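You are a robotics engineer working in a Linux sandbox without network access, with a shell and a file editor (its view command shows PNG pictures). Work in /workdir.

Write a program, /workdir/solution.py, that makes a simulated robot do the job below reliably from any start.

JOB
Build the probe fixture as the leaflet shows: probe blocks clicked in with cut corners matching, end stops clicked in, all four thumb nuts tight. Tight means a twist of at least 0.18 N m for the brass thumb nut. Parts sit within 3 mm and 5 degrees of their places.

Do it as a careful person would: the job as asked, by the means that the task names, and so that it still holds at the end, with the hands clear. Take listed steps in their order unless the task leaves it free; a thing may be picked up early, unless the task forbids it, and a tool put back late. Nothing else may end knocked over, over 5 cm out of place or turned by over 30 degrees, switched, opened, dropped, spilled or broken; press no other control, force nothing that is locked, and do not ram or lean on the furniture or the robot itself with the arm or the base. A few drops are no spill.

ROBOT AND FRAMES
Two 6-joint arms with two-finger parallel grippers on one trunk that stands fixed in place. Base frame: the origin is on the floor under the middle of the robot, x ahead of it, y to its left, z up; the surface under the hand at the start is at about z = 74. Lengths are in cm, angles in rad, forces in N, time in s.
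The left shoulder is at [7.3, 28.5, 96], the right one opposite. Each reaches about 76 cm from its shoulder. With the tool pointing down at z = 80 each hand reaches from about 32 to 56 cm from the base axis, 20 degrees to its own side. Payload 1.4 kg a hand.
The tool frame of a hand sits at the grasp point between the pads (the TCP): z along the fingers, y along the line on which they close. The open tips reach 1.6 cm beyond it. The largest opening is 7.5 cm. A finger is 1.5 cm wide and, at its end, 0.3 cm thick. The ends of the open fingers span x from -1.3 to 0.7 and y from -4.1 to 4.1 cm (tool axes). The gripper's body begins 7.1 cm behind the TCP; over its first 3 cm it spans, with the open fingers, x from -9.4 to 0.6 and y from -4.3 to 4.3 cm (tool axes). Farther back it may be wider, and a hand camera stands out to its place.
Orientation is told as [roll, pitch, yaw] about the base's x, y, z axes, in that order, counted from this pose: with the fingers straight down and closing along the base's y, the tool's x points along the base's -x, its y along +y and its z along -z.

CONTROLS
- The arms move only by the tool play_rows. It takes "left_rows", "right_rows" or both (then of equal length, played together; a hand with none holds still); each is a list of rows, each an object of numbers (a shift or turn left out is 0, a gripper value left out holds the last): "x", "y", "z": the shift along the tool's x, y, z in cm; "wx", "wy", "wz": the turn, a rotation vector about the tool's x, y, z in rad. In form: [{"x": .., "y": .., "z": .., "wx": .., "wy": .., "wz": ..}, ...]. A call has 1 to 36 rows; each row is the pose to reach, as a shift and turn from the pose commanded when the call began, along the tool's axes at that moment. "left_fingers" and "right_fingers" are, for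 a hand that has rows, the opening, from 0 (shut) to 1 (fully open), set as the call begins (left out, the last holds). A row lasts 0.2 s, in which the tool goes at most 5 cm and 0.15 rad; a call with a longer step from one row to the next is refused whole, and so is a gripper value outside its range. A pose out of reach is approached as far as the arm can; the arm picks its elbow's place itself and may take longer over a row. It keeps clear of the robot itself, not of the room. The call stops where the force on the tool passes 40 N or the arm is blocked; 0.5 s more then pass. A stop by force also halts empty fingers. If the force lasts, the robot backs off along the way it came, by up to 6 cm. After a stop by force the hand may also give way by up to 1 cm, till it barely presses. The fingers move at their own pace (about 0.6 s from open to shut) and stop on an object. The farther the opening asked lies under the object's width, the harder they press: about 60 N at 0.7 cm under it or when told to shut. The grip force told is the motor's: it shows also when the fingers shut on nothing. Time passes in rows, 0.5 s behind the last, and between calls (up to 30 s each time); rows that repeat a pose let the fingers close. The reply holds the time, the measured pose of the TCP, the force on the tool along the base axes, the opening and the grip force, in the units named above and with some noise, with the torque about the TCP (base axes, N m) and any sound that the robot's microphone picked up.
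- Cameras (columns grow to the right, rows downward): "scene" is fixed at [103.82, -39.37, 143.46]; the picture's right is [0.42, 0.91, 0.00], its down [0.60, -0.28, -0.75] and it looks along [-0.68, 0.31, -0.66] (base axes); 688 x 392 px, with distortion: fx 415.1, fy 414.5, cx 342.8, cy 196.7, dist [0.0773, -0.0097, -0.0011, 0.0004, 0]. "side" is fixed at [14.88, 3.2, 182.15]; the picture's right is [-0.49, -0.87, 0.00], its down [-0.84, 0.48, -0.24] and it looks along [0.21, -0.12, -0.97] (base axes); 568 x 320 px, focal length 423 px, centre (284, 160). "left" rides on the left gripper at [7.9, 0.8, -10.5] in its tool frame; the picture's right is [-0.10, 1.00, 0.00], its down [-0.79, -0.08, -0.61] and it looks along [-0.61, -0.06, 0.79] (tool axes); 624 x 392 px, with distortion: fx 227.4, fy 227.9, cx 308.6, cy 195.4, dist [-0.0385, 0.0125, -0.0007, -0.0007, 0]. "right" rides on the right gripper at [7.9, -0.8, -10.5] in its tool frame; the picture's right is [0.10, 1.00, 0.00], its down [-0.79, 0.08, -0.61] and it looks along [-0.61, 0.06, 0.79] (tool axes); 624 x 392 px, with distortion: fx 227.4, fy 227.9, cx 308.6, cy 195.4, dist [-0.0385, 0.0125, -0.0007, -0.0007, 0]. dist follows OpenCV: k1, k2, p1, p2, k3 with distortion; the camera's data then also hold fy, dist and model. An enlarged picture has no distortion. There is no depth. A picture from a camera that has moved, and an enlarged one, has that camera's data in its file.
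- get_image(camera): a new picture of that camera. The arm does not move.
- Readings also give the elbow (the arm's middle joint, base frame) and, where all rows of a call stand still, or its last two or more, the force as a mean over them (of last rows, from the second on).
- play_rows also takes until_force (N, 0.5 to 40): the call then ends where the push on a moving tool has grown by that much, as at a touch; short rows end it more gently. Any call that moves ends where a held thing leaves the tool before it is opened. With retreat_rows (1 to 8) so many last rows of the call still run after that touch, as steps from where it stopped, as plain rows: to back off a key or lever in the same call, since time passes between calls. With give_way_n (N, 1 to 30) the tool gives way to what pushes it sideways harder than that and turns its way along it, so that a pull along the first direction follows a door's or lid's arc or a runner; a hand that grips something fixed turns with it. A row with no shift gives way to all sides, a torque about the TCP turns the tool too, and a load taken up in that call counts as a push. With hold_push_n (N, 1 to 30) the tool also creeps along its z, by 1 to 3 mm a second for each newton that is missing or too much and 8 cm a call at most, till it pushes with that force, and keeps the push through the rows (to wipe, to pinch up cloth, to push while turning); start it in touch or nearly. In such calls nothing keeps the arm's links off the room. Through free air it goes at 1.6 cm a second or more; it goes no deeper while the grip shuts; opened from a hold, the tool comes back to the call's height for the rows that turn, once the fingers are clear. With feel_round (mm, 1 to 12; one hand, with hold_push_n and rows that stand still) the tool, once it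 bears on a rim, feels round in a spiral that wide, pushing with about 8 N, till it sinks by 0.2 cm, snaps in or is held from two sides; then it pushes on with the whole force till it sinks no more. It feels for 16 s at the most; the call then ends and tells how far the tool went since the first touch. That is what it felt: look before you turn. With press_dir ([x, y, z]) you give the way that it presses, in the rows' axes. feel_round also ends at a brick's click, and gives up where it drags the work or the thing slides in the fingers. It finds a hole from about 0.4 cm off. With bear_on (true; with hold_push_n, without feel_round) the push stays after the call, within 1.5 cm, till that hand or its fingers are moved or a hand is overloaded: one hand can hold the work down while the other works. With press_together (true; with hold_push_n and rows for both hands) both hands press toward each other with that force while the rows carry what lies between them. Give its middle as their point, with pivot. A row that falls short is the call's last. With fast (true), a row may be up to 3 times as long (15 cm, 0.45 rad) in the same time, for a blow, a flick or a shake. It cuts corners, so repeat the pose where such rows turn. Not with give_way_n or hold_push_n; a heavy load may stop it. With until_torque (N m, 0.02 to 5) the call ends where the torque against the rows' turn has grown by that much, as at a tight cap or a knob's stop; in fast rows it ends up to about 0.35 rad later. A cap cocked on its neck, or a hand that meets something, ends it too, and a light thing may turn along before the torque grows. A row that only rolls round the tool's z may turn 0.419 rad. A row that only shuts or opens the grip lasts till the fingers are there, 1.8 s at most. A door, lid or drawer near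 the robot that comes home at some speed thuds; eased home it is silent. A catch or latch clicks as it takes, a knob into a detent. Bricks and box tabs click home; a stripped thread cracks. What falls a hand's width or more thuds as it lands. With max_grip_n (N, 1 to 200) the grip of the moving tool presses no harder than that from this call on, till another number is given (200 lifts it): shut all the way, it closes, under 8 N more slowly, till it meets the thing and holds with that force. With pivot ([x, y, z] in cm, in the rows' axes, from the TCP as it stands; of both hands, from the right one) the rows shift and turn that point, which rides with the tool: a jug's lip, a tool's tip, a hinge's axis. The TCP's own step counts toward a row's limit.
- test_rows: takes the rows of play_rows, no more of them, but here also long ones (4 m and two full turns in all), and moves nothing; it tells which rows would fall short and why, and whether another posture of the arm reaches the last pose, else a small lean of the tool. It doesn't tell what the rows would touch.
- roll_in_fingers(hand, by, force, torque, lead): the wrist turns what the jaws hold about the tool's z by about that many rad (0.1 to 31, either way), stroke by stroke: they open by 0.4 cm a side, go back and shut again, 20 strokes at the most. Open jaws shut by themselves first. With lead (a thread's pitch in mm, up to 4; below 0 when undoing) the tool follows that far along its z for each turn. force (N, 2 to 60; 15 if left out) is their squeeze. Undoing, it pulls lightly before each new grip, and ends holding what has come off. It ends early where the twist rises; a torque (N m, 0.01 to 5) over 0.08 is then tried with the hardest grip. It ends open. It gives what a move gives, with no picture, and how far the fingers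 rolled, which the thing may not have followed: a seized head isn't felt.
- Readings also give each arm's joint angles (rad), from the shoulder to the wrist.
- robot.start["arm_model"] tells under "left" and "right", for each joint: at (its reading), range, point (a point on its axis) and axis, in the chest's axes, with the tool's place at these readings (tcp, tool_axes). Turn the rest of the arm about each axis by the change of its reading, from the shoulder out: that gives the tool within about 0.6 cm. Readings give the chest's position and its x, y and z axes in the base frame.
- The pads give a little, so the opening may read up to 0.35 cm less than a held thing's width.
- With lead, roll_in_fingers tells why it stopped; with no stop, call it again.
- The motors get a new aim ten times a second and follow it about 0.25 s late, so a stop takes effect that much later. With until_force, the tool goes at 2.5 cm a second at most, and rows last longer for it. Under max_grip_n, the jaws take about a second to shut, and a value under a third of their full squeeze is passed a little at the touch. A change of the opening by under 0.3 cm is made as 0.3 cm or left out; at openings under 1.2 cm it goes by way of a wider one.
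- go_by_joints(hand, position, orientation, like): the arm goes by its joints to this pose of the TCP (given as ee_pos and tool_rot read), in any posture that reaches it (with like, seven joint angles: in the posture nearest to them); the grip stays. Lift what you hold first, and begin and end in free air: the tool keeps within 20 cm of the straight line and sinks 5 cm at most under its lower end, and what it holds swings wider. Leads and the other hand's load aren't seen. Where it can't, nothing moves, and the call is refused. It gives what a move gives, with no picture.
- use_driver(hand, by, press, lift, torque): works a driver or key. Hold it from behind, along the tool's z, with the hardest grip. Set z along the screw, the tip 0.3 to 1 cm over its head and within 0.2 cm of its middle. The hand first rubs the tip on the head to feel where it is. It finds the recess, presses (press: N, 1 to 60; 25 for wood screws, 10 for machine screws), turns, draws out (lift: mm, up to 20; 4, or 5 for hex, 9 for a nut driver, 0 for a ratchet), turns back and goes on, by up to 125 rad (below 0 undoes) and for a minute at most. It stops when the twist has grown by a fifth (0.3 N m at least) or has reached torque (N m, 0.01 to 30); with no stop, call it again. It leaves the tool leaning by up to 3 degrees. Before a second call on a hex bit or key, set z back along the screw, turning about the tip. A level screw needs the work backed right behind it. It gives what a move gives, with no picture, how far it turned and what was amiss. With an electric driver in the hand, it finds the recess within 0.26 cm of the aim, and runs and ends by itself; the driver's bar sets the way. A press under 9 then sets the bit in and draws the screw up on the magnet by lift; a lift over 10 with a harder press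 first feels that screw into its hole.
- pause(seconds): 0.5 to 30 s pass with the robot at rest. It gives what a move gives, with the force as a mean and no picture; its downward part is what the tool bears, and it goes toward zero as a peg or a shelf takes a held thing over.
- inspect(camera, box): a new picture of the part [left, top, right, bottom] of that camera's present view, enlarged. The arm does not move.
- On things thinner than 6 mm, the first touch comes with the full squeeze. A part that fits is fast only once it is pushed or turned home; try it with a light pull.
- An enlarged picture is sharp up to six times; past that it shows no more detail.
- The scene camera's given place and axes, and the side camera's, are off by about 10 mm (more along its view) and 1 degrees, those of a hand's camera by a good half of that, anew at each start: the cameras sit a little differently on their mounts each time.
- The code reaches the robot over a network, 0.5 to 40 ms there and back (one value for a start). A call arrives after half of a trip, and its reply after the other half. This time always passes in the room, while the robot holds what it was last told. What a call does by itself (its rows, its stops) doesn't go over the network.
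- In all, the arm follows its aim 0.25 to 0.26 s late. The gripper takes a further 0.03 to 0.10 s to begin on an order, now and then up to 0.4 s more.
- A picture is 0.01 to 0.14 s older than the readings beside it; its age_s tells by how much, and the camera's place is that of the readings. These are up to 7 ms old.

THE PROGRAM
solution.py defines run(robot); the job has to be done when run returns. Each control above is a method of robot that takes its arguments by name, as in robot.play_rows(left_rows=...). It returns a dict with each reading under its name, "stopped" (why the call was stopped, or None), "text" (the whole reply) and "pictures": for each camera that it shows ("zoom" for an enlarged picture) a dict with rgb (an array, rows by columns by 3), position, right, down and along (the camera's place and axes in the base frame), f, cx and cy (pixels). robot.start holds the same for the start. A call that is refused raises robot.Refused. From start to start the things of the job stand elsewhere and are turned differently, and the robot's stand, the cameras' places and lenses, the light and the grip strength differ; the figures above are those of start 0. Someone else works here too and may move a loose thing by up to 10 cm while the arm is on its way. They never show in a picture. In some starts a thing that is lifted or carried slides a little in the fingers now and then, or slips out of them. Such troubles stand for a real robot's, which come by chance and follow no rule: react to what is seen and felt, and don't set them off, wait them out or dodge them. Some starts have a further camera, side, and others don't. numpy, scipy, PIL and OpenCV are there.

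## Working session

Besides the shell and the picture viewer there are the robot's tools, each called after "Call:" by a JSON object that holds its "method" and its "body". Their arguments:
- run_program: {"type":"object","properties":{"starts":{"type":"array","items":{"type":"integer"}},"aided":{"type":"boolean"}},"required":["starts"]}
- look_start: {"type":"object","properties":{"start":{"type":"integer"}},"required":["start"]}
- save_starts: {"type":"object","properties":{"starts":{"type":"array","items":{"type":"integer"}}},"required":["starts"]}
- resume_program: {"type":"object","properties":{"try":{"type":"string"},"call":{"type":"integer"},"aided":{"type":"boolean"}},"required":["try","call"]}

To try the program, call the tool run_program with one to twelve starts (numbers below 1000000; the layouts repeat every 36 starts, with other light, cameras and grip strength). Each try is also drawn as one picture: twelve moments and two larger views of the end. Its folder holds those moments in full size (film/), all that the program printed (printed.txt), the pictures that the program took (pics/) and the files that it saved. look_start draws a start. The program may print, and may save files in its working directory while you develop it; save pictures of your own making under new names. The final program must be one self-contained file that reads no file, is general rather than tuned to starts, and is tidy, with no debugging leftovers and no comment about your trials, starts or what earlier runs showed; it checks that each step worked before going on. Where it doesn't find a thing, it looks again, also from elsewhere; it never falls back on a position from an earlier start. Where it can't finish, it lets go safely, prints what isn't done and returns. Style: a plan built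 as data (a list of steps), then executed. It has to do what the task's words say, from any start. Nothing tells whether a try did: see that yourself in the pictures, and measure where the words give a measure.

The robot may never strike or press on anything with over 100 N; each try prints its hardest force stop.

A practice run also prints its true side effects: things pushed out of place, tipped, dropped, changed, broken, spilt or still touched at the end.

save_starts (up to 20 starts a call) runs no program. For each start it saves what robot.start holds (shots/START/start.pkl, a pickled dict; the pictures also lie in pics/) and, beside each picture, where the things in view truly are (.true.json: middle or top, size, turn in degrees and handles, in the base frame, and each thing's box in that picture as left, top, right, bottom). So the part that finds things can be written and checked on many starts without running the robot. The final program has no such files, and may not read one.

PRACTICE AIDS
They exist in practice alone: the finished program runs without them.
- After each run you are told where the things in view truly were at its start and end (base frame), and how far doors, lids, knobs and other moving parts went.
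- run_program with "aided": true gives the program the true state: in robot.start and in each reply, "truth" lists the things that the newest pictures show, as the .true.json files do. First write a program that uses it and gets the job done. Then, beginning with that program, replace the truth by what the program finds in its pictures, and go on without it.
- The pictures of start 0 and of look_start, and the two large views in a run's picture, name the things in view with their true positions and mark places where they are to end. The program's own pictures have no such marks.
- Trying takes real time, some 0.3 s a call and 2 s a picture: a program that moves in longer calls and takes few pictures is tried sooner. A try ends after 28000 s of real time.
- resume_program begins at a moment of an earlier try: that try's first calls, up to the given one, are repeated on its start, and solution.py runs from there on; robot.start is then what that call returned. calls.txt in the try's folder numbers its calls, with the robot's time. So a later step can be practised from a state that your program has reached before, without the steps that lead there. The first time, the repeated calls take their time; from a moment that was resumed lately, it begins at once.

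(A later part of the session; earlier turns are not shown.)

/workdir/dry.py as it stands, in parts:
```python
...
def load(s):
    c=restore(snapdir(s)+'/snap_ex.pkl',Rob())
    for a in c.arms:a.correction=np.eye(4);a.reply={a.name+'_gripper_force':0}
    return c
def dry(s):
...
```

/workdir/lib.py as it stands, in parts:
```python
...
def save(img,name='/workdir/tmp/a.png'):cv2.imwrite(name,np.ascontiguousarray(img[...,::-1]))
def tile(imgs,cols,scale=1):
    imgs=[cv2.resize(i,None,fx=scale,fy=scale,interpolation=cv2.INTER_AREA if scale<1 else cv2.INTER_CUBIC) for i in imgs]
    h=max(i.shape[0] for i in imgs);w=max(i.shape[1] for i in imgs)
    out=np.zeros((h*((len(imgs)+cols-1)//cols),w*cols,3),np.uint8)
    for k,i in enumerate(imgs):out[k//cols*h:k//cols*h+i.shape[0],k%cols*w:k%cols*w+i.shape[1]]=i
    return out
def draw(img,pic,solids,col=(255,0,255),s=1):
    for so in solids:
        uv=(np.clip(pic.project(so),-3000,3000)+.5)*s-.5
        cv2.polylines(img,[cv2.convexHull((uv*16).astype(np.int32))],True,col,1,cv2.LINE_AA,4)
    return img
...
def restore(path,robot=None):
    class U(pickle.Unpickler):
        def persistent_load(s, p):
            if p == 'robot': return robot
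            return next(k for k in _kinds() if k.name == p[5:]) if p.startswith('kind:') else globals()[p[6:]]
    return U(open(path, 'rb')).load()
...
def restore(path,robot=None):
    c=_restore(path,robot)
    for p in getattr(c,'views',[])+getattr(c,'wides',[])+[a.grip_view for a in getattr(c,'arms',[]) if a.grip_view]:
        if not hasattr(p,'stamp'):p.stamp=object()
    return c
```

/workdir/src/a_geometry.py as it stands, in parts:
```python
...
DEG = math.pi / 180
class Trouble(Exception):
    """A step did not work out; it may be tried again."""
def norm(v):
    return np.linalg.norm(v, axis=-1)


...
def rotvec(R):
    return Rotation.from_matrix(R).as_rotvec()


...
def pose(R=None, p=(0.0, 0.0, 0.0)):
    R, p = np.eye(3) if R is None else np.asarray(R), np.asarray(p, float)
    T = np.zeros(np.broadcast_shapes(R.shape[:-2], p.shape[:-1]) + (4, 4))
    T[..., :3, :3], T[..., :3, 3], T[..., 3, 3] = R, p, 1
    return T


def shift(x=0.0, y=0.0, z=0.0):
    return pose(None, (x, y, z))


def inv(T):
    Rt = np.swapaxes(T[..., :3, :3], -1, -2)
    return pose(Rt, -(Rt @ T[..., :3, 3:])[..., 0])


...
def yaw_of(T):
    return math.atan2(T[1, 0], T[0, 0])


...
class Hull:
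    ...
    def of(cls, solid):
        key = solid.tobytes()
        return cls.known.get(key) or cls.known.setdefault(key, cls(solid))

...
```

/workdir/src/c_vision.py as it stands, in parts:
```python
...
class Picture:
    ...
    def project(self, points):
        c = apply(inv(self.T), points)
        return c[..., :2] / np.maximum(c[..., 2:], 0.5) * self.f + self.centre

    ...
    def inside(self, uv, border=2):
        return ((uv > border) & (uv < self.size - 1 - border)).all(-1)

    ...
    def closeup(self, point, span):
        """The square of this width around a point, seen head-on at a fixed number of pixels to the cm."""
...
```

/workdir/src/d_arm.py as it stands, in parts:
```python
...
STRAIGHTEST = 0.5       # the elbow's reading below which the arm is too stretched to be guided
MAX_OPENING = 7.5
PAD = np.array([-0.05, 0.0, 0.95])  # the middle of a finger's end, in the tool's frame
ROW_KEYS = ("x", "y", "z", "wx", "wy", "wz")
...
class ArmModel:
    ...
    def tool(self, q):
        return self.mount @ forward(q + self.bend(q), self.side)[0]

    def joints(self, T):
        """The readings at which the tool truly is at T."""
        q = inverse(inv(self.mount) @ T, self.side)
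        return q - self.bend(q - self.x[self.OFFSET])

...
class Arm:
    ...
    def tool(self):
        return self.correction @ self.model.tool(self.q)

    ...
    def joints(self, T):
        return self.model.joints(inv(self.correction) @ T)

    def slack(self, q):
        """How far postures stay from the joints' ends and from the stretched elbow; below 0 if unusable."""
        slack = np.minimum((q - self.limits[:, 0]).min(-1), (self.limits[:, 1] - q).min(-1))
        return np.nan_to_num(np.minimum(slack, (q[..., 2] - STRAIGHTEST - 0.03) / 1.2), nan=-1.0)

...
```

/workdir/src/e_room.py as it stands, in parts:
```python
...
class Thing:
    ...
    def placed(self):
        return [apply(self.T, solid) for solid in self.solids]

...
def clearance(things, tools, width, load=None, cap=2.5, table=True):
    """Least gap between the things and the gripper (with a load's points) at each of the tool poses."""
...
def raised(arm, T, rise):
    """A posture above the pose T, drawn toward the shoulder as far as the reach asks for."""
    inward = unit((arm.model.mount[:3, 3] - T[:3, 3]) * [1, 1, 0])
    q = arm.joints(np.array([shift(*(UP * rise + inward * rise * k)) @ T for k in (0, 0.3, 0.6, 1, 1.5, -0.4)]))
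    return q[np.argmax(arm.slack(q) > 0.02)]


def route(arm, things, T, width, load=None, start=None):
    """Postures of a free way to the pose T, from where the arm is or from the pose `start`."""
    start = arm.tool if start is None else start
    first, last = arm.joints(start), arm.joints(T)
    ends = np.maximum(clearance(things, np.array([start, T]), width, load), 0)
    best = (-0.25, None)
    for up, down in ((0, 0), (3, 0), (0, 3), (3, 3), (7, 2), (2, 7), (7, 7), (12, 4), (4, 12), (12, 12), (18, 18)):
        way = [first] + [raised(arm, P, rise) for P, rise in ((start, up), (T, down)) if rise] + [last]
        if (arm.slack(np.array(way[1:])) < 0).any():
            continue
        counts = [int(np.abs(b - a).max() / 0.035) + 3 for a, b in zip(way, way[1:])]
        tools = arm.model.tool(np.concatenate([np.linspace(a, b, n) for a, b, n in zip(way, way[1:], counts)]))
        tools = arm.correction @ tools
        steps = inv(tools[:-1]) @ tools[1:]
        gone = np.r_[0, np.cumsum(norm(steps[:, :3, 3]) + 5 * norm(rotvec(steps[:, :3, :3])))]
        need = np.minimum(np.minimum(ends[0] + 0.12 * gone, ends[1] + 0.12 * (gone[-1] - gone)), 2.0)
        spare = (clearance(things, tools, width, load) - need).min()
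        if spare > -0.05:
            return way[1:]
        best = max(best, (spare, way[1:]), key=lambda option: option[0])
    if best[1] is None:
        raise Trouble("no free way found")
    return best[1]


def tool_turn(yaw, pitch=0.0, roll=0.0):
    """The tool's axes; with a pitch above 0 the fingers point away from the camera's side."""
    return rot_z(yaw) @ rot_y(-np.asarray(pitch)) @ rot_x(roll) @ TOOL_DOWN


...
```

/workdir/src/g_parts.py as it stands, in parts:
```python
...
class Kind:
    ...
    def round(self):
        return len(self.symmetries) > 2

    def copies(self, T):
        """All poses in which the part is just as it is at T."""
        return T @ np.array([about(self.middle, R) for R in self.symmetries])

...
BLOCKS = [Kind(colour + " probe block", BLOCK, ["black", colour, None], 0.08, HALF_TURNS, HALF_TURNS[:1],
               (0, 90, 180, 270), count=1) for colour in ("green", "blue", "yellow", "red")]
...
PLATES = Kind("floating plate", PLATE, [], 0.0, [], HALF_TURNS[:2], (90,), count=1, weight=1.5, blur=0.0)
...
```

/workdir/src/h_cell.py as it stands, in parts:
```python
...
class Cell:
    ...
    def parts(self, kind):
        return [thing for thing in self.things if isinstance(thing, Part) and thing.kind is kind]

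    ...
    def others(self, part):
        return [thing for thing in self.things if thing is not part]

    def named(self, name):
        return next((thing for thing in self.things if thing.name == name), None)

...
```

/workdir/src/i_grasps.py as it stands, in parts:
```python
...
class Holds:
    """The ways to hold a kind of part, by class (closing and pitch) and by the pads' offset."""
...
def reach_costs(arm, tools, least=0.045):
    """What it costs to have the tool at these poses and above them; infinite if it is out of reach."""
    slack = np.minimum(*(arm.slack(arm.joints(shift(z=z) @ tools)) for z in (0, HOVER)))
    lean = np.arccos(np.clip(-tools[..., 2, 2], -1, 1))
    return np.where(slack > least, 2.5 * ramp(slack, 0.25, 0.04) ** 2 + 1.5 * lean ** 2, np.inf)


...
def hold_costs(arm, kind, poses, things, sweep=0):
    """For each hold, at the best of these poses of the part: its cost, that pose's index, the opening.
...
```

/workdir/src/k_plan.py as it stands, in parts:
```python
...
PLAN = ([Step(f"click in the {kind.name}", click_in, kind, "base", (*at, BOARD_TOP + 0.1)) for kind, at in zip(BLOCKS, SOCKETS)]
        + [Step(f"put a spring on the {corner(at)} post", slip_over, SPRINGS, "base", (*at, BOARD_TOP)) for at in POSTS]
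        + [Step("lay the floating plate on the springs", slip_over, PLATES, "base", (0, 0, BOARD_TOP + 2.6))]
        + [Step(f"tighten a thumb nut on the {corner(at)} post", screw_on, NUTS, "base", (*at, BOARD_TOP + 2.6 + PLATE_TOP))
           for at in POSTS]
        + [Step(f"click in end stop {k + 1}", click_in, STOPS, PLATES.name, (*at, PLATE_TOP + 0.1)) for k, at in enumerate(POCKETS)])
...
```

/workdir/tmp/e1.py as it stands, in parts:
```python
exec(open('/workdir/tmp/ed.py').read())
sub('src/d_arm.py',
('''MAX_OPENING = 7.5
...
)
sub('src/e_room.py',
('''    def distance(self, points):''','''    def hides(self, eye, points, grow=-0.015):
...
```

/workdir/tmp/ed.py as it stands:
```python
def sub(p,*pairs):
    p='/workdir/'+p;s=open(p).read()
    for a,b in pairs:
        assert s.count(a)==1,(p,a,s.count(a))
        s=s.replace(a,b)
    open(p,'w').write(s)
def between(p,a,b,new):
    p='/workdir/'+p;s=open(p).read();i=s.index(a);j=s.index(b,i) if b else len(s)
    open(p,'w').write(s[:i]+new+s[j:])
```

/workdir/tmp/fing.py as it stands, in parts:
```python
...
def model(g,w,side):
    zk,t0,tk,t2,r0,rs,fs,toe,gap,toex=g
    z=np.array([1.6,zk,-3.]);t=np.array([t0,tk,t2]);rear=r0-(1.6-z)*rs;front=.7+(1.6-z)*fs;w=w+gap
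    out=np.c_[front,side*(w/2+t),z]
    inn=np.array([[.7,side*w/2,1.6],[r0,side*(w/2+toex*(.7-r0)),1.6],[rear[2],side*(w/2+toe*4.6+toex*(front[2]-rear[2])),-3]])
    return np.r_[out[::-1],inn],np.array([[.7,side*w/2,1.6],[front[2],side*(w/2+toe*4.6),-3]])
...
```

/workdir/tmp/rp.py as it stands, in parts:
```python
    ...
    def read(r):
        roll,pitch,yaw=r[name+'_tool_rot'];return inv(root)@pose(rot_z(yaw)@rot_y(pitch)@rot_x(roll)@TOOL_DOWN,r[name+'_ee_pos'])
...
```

```bash
cd /workdir && tail -8 tmp/all.txt; python3 - <<'E'
import sys; sys.path.insert(0,'tmp')
from ed import *
between('src/e_room.py','def route(','def tool_turn','''def exits(arm, T, rng, count=40):
    """Postures round about the pose T and higher up, some nearer to the middle of the arm's range; near ones first."""
    q = arm.joints(pose(p=np.c_[rng.normal(0, 6, (4 * count, 2)), rng.uniform(0, 16, 4 * count)]) @ T)
    q[:, 1:] += np.maximum(rng.uniform(-0.4, 0.7, (len(q), 1)), 0) * (RESTING - q)[:, 1:]
    return sorted(q[arm.slack(q) > 0.02][:count], key=lambda posture: norm(posture - arm.joints(T)))


def route(arm, things, T, width, load=None, start=None):
    """Postures of a free way to the pose T, from where the arm is or from the pose `start`.

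    The gap that is kept grows from what it is at either end.
    """
    ends, rng = np.array([arm.tool if start is None else start, T]), np.random.default_rng(0)
    first, last = arm.joints(ends)
    if arm.slack(last) < 0:
        raise Trouble("the way is out of reach")
    first, gaps = np.where(np.isfinite(first), first, arm.q), np.maximum(clearance(things, ends, width, load), [-9, 0])

    def free(way, margin):
        tools = arm.correction @ arm.model.tool(np.concatenate([np.linspace(a, b, int(np.abs(b - a).max() / 0.035) + 3)
                                                                for a, b in zip(way, way[1:])]))
        apart = inv(ends)[:, None] @ tools
        need = gaps[:, None] + 0.06 * margin * (norm(apart[..., :3, 3]) + 5 * norm(rotvec(apart[..., :3, :3])))
        return (clearance(things, tools, width, load) > np.minimum(need.min(0), margin) - 0.07).all()

    for margin in (2.0, 0.7):
        for rises in ((0, 0), (3, 0), (0, 3), (3, 3), (7, 2), (2, 7), (7, 7), (12, 4), (4, 12), (12, 12)):
            way = [raised(arm, end, rise) for end, rise in zip(ends, rises) if rise] + [last]
            if (arm.slack(np.array(way)) >= 0).all() and free([first] + way, margin):
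                return way
        outs, ins = (list(itertools.islice((q for q in exits(arm, end, rng) if free([posture, q], margin)), 8))
                     for end, posture in zip(ends, (first, last)))
        for way in sorted(itertools.product(outs, ins, [last]), key=lambda way: norm(np.diff([first, *way], axis=0)).sum()):
            if free(way[:2], margin):
                return list(way)
    raise Trouble("no free way found")


''')
sub('src/d_arm.py',('MAX_OPENING = 7.5\n','RESTING = np.array([0.0, 0.2, 1.5, 1.2, 1.57, 0.0])     # a posture well clear of the table and the trunk\nMAX_OPENING = 7.5\n'))
E
cat > tmp/t.py <<'E'
exec(open('/workdir/dry.py').read())
def upto(s,k):
    c=load(s)
    for st in PLAN[:k]:
        goal=c.named(st.carrier).T@shift(*st.place)
        p=min([p for p in c.parts(st.kind) if not p.fixed],key=lambda p:(p.T[2,2]<0.9,norm(p.middle)));p.T=goal;p.fixed=True
    return c
def case(s,k,mid):
    c=upto(s,k);st=PLAN[k];kind=st.kind
    part=min(c.parts(kind),key=lambda p:norm(p.middle-mid))
    goal=c.named(st.carrier).T@shift(*st.place)
    H=Holds.of(kind)
    print('==',s,kind.name,part.middle,part.T[2,:3],yaw_of(part.T)/DEG)
    for arm in c.arms:
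        now=hold_costs(arm,kind,kind.copies(part.T),c.others(part))[0]+H.costs
        fin=hold_costs(arm,kind,kind.copies(goal)[:24],c.others(part))[0]
        reach=np.isfinite(reach_costs(arm,kind.copies(part.T)[:,None]@H.tools[:,0])).any(0)
        f=lambda m:' '.join(f'{kind.closings[i//48]}/{round(H.pitches[i]/DEG)}:{m[i].min():.1f}' for i in np.flatnonzero(np.isfinite(m).any(1)))
        print(arm.name,'dist',norm((part.middle-arm.model.mount[:3,3])[:2]).round(1),'reach',reach.sum(),'now',f(now),'\n     finish',f(fin+H.costs))
    return c,part
if __name__=='__main__':
    case(45,8,[0,35,1])
    case(61,3,[6,-30,2])
    case(49,3,[6,-30,2])
    case(55,7,[0.8,-14,1])
    case(44,7,[-14.6,-38,1])
    case(43,16,[11.7,-39,1])
E
OMP_NUM_THREADS=1 python3 tmp/t.py
```

```text
  1 blue  [7.5, 1.9]   
  3 red FAIL []  ['no way was found to take a red probe block to its place'] [[3.0, -29.6, 2.0]]
  8 plate FAIL []  ['no way was found to take a floating plate to its place'] [[-5.8, 28.0, 1.6]]
  15 stop  [4.3, 0.5]   
69 (L33) cpu 107
  0 green FAIL [8.9, 11.9]  ['no free way found'] 
70 (L34) cpu 58
  0 green  [4.4, 0.5]   
== 45 floating plate [-0.33 34.85  1.6 ] [-0.  0.  1.] 95.5057927939209
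left dist 48.3 reach 10 now 90/7:0.4 90/15:0.3 90/22:0.3 90/30:0.6 90/38:1.0 90/45:1.2 
     finish 
right dist 74.7 reach 0 now  
     finish 90/-30:0.8 90/-22:0.7 90/-15:0.8 90/-7:1.1 90/22:1.4 90/30:0.6 90/38:1.0 90/45:1.2
== 61 red probe block [  5.92 -30.09   2.02] [-0. -0.  1.] 0.1665780769242836
left dist 76.0 reach 0 now  
     finish 270/52:5.1
right dist 55.2 reach 9 now 0/22:1.0 0/30:1.5 0/38:2.1 0/45:5.9 
     finish 
== 49 red probe block [  6.12 -30.07   2.03] [-0. -0.  1.] -0.3219043642821532
left dist 83.3 reach 0 now  
     finish 
right dist 54.8 reach 9 now 0/22:1.0 0/30:1.5 0/38:2.1 0/45:2.6 
     finish 90/52:5.1
== 55 spring [  0.85 -13.96   0.7 ] [0. 1. 0.] 0.7650027309859626
left dist 60.3 reach 48 now 0/-68:8.4 0/112:8.4 
     finish 0/-45:1.9 0/-38:1.2 0/-30:1.0 0/-22:0.9 0/-15:0.7 0/-7:0.7 0/0:1.8 0/15:1.2 0/22:1.3 0/30:1.4 0/38:1.5 0/45:1.7 0/52:2.0
right dist 48.4 reach 46 now 0/-105:6.3 0/-98:1.2 0/-90:0.7 0/-82:1.4 0/-75:2.4 0/-68:3.2 0/-60:3.8 0/-52:4.4 0/82:2.1 0/90:1.0 0/98:1.4 0/105:2.4 0/112:3.2 0/120:3.8 0/128:4.3 
     finish 0/-45:1.6 0/-38:1.2 0/-30:1.0 0/-22:0.9 0/-15:0.7 0/-7:0.6 0/0:1.0 0/7:1.1 0/15:1.2 0/22:1.3 0/30:1.4 0/38:1.5 0/45:1.7 0/52:2.0
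== 44 spring [-14.64 -38.55   0.7 ] [0. 1. 0.] 103.3576067470473
left dist 74.4 reach 10 now  
     finish 0/-38:1.2 0/-30:1.0 0/-22:0.9 0/-15:0.7 0/-7:0.7 0/0:1.5 0/15:1.2 0/22:1.3 0/30:1.4 0/38:1.5 0/45:1.7 0/52:2.0
right dist 24.4 reach 46 now 0/-112:3.6 0/-105:1.7 0/-98:1.1 0/-90:0.7 0/68:4.2 0/75:2.1 0/82:1.0 0/90:0.6 0/98:3.8 
     finish 0/-45:1.6 0/-38:1.2 0/-30:1.0 0/-22:0.9 0/-15:0.7 0/-7:0.6 0/0:1.0 0/7:1.1 0/15:1.2 0/22:1.3 0/30:1.4 0/38:1.5 0/45:1.7 0/52:2.0
== 43 end stop [ 11.72 -39.12   0.65] [0. 1. 0.] 165.30749256113404
left dist 91.4 reach 0 now  
     finish 0/30:0.8 0/38:1.0 0/45:1.4 0/52:1.9 0/60:2.3 0/68:2.4 90/30:1.0 90/38:1.3 90/45:3.4
right dist 52.3 reach 8 now  
     finish 0/-15:1.7 0/-7:0.5 0/0:0.5 0/7:0.4 0/15:0.5 0/22:0.5 0/30:0.7 0/38:1.0 0/45:1.4 0/52:1.9 0/60:2.3 0/68:2.4 90/-30:7.6 90/-22:1.3 90/-15:0.5 90/-7:0.4 90/0:0.4 90/7:0.3 90/15:0.6 90/22:0.8 90/30:1.0 90/38:1.3 90/45:1.7 90/52:2.1 90/60:2.4 90/68:8.1
```

```bash
cd /workdir && sed -n 30,60p src/a_geometry.py && sed -n 88,98p src/a_geometry.py && sed -n 148,177p src/a_geometry.py && sed -n 205,258p src/g_parts.py && sed -n 305,332p src/g_parts.py && sed -n 145,171p src/f_board.py
```

```text
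class Trouble(Exception):
    """A step did not work out; it may be tried again."""


def norm(v):
    return np.linalg.norm(v, axis=-1)


def unit(v):
    v = np.asarray(v, float)
    return v / (norm(v)[..., None] + 1e-12)


def rot(v):
    return cv2.Rodrigues(np.asarray(v, float).reshape(3, 1))[0]


def rotvec(R):
    return Rotation.from_matrix(R).as_rotvec()


def axis_rot(axis, angle):
    """Rotation about a coordinate axis (0, 1, 2); the angle may be an array."""
    angle = np.asarray(angle, float)
    i, j = (axis + 1) % 3, (axis + 2) % 3
    R = np.zeros(angle.shape + (3, 3))
    R[..., axis, axis] = 1
    R[..., i, i] = R[..., j, j] = np.cos(angle)
    R[..., j, i] = np.sin(angle)
    R[..., i, j] = -R[..., j, i]
    return R
    return pose(Rt, -(Rt @ T[..., :3, 3:])[..., 0])


def apply(T, points):
    points = np.asarray(points, float)
    if T.ndim > 2:
        return points @ np.swapaxes(T[..., :3, :3], -1, -2) + T[..., None, :3, 3]
    return points @ T[:3, :3].T + T[:3, 3]


def motion(x):
class Hull:
    """The planes, sharp edges and evenly spread surface points of a convex solid."""
    known = {}

    @classmethod
    def of(cls, solid):
        key = solid.tobytes()
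        return cls.known.get(key) or cls.known.setdefault(key, cls(solid))

    def __init__(self, solid):
        hull = ConvexHull(solid)
        self.planes = np.unique(hull.equations.round(6), axis=0)
        i, k = np.nonzero(((hull.equations[:, None, :3] * hull.equations[hull.neighbors, :3]).sum(-1) < 0.5)
                          & (hull.neighbors > np.arange(len(hull.neighbors))[:, None]))
        self.edges = solid[np.stack([hull.simplices[i, (k + 1) % 3], hull.simplices[i, (k + 2) % 3]], 1)]
        self.sides = np.stack([hull.equations[i], hull.equations[hull.neighbors[i, k]]], 1)
        a, b, c = np.swapaxes(solid[hull.simplices], 0, 1)
        areas = np.cumsum(norm(np.cross(b - a, c - a))) / 2
        n = np.arange(1500)
        facet = np.searchsorted(areas, (n + 0.5) / len(n) * areas[-1])
        u, v = np.sqrt(n * 0.7548777 % 1)[:, None], (n * 0.5698403 % 1)[:, None]
        self.points = (1 - u) * a[facet] + u * (1 - v) * b[facet] + u * v * c[facet]
        self.normals = hull.equations[facet, :3] * areas[-1] / len(n)

    def hides(self, eye, points, grow=-0.015):
        """Whether the solid lies between the eye and each of the points."""
        a = points @ self.planes[:, :3].T + self.planes[:, 3] - grow
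        b = self.planes[:, :3] @ eye + self.planes[:, 3] - grow
        t = a / np.where(a == b, 1e-9, a - b)
        return np.where(a > 0, np.where(b > 0, 2, t), 0).max(-1) < np.where((a <= 0) & (b > 0), t, 1).min(-1)
def resting_side(T):
    """The axis of the frame T (with its sign) that points most nearly up, and the angle that it leans by."""
    k = np.argmax(np.abs(T[2, :3]))
    return np.eye(3)[k] * np.sign(T[2, k]), math.acos(min(abs(T[2, k]), 1))


def levelled(T, up):
    """The pose T, tipped about its origin till its direction `up` is upright."""
    return pose(turn_between(T[:3, :3] @ up, UP) @ T[:3, :3], T[:3, 3])


def prior_of(T, across, upward, tilt, yaw):
    """Information, in the axes of T, for these deviations in the room's level and upright directions."""
    R = np.kron(np.eye(2), T[:3, :3])
    return R.T @ np.diag(1 / np.square([across, across, upward, tilt, tilt, yaw])) @ R


def resting_gap(kind, T, things):
    """How far the part at T floats over (above 0) or sinks into (below 0) the table and the things."""
    points = apply(T, kind.points)
    slabs = [Thing("", thing.solids[:1], thing.T) for thing in things if thing.name in GROUNDS]
    return min([points[:, 2].min()] + [slab.distance(points).min() for slab in slabs])


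def find_pose(kind, pics, guess, things):
    """The pose of a part near the guess, from close-ups; also how well it matches, and its area score."""
    to_middle, play = shift(*kind.middle), 0.12 * CLOSEUP_SCALE if len(pics) > 1 else 1e-3
    contours = part_contours(kind, [thing for thing in things if thing.name in GROUNDS])

    def judged(T, level, reaches):
        prior = prior_of(T, 0.6, 0.6, 0.002 if level else 0.1, 0.1)
        fit = fit_pose(pics, contours, T, prior, reaches, play=play)
        area, seen = agreement(kind, fit.pics, fit.T @ inv(to_middle), things).sum(0)
        misfit = max(abs(resting_gap(kind, fit.T @ inv(to_middle), things)) - 0.3, 0)
        return area - 0.4 * seen + 6 * fit.matched - 3 * misfit + (0.7 if level else 0), level, fit

    starts, sides = [], []
    for T in rough_poses(kind, pics, guess, things):
        side, lean = resting_side(T)
        side = tuple(side) if lean < 0.01 else "leaning"
        if sides.count(side) < (3 if side == "leaning" else 1 + (len(sides) < 4)):
            sides.append(side)
            starts.append((T, side != "leaning"))
    results = sorted((judged(T, level, (10, 6, 3)) for T, level in starts), key=lambda result: -result[0])
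    results += [judged(fit.T, False, (8, 5, 3)) for _, level, fit in results[:2]]
    results.sort(key=lambda result: -result[0])
    finalists = [next(r for r in results if r[1] == level) for level in (True, False)]
    score, level, fit = max((judged(fit.T @ pose(R), level, (4, 2.5)) for _, level, fit in finalists
                             for R in kind.lookalikes), key=lambda result: result[0])
    T = fit.T @ inv(to_middle)
    area, seen = agreement(kind, fit.pics, T, things, [kind.colour]).sum(0)
    return T, fit, score, area / max(seen, 1e-3)


def track(kind, pic, T, things, prior, reach):
    """Refits a part's pose in one close-up, within `reach` of T.  Also tells how much of it shows its colour."""
    to_middle = shift(*kind.middle)
    value = ((pic.channel(kind.colour) - 0.5) * (pic.hidden == 0)).astype(np.float32)
    mask = pic.paint([apply(T, s) for s, colour in zip(kind.solids, kind.colours) if colour == kind.colour])
    n = int(reach * CLOSEUP_SCALE)
    match = cv2.matchTemplate(np.pad(value, n), mask.astype(np.float32), cv2.TM_CCORR) / CLOSEUP_SCALE ** 2
    away = np.arange(-n, n + 1) / CLOSEUP_SCALE
    u, v = cv2.minMaxLoc(match - 0.3 * (away ** 2 + away[:, None] ** 2))[3]
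    start = shift(*pic.T[:3, :2] @ away[[u, v]]) @ T @ to_middle
    fit = fit_pose([pic], part_contours(kind, things), start, prior, (7, 5, 3, 2.5, 2.5), centre=T @ to_middle)
    T = fit.T @ inv(to_middle)
    area, seen = agreement(kind, [pic], T, things, [kind.colour])[0]
    return T, fit, area / max(seen, 0.3)


def displacement(before, after, solids):
    """How far (cm) the solids' edges have shifted from one close-up to another that is cut out alike."""
    def edges(pic):
        grey = np.log(pic.channel("rgb") + 20)
        return np.sqrt(norm(np.concatenate([cv2.Sobel(grey, -1, *order) for order in ((1, 0), (0, 1))], -1)))

    n = int(0.7 * CLOSEUP_SCALE)
    mask = before.paint(solids, 3) & (1 - cv2.dilate(before.hidden, disc(3)))
    match = cv2.matchTemplate(edges(after), edges(before)[n:-n, n:-n], cv2.TM_CCOEFF_NORMED, mask=mask[n:-n, n:-n])
    _, likeness, _, place = cv2.minMaxLoc(np.nan_to_num(match))
    log("displacement", np.subtract(place, n), round(likeness, 2))
    return norm(np.subtract(place, n)) / CLOSEUP_SCALE if likeness > 0.4 else np.inf
def calibrate(arm, things, rng, count):
    """Looks at the board from postures that tell the most about the arm, till it has so many sights."""
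    model, pics, misses = arm.model, [], 0
    typical = np.diag(np.square([0.1, 0.1, 0.1, 0.25 * DEG, 0.25 * DEG, 0.15 * DEG]))
    for _ in range(4 * count):
        if len(model.sights) >= count:
            return pics
        if misses >= 3:
            model.sights, pics, misses = [], [], 0
            model.learn()
        early = len(model.sights) < 2
        tools, q = viewpoints(arm, things, BOARD_TOP * UP, 28 if early else 21, 38, rng, 6.0 if early else 3.0,
                              steepness=(0.8 if early else 0.55, 1))
        corners = apply(inv(tools @ model.eye), BOARD)
        slopes = corners[..., :2] / np.maximum(corners[..., 2:], 1.0)
        shown = ((np.abs(slopes[..., 0]) < 1.3) & (slopes[..., 1] > -0.82) & (slopes[..., 1] < 0.1)).mean(-1)
        J = model.camera_slopes(q)[1]
        gain = np.linalg.slogdet(J @ model.covariance @ np.swapaxes(J, 1, 2) + typical)[1] - np.linalg.slogdet(typical)[1]
        worth = (1 if early else gain) / (2 + np.abs(q - arm.q).max(-1)) * shown ** 2
        try:
            arm.follow(route(arm, things, tools[np.argmax(worth)], arm.width))
        except Trouble:
            continue
        pic = arm.look(BOARD if len(model.sights) > 3 else None, 10)
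        found = locate(arm, pic, [thing for thing in things if thing.name == "base"], things)
        pics, misses = (pics + [pic], 0) if found else (pics, misses + 1)
    raise Trouble("the board could not be seen well enough")
```

```bash
cd /workdir && cat > tmp/t2.py <<'E'
exec(open('/workdir/lib.py').read())
c=restore('runs/036_start68/snap_0.pkl')
pl=c.parts(PLATES)[0]
ims=[]
for p in c.views:
    if p.inside(p.project(pl.middle),30):
        q=p.closeup(pl.middle,12); ims.append(draw(q.rgb.copy(),q,pl.placed()[1:2]))
        ims.append(q.rgb)
b=c.parts(BLOCKS[3])[0]
for p in c.views:
    if p.inside(p.project(b.middle),30):
        q=p.closeup(b.middle,12); ims.append(q.rgb)
print(len(ims),ims[0].shape)
save(tile(ims[:6],3,1.3))
E
rm -f tmp/a.png; OMP_NUM_THREADS=1 python3 tmp/t2.py; sed -n 75,82p src/a_geometry.py
```

```text
3 (360, 360, 3)
def pose(R=None, p=(0.0, 0.0, 0.0)):
    R, p = np.eye(3) if R is None else np.asarray(R), np.asarray(p, float)
    T = np.zeros(np.broadcast_shapes(R.shape[:-2], p.shape[:-1]) + (4, 4))
    T[..., :3, :3], T[..., :3, 3], T[..., 3, 3] = R, p, 1
    return T


def shift(x=0.0, y=0.0, z=0.0):
```

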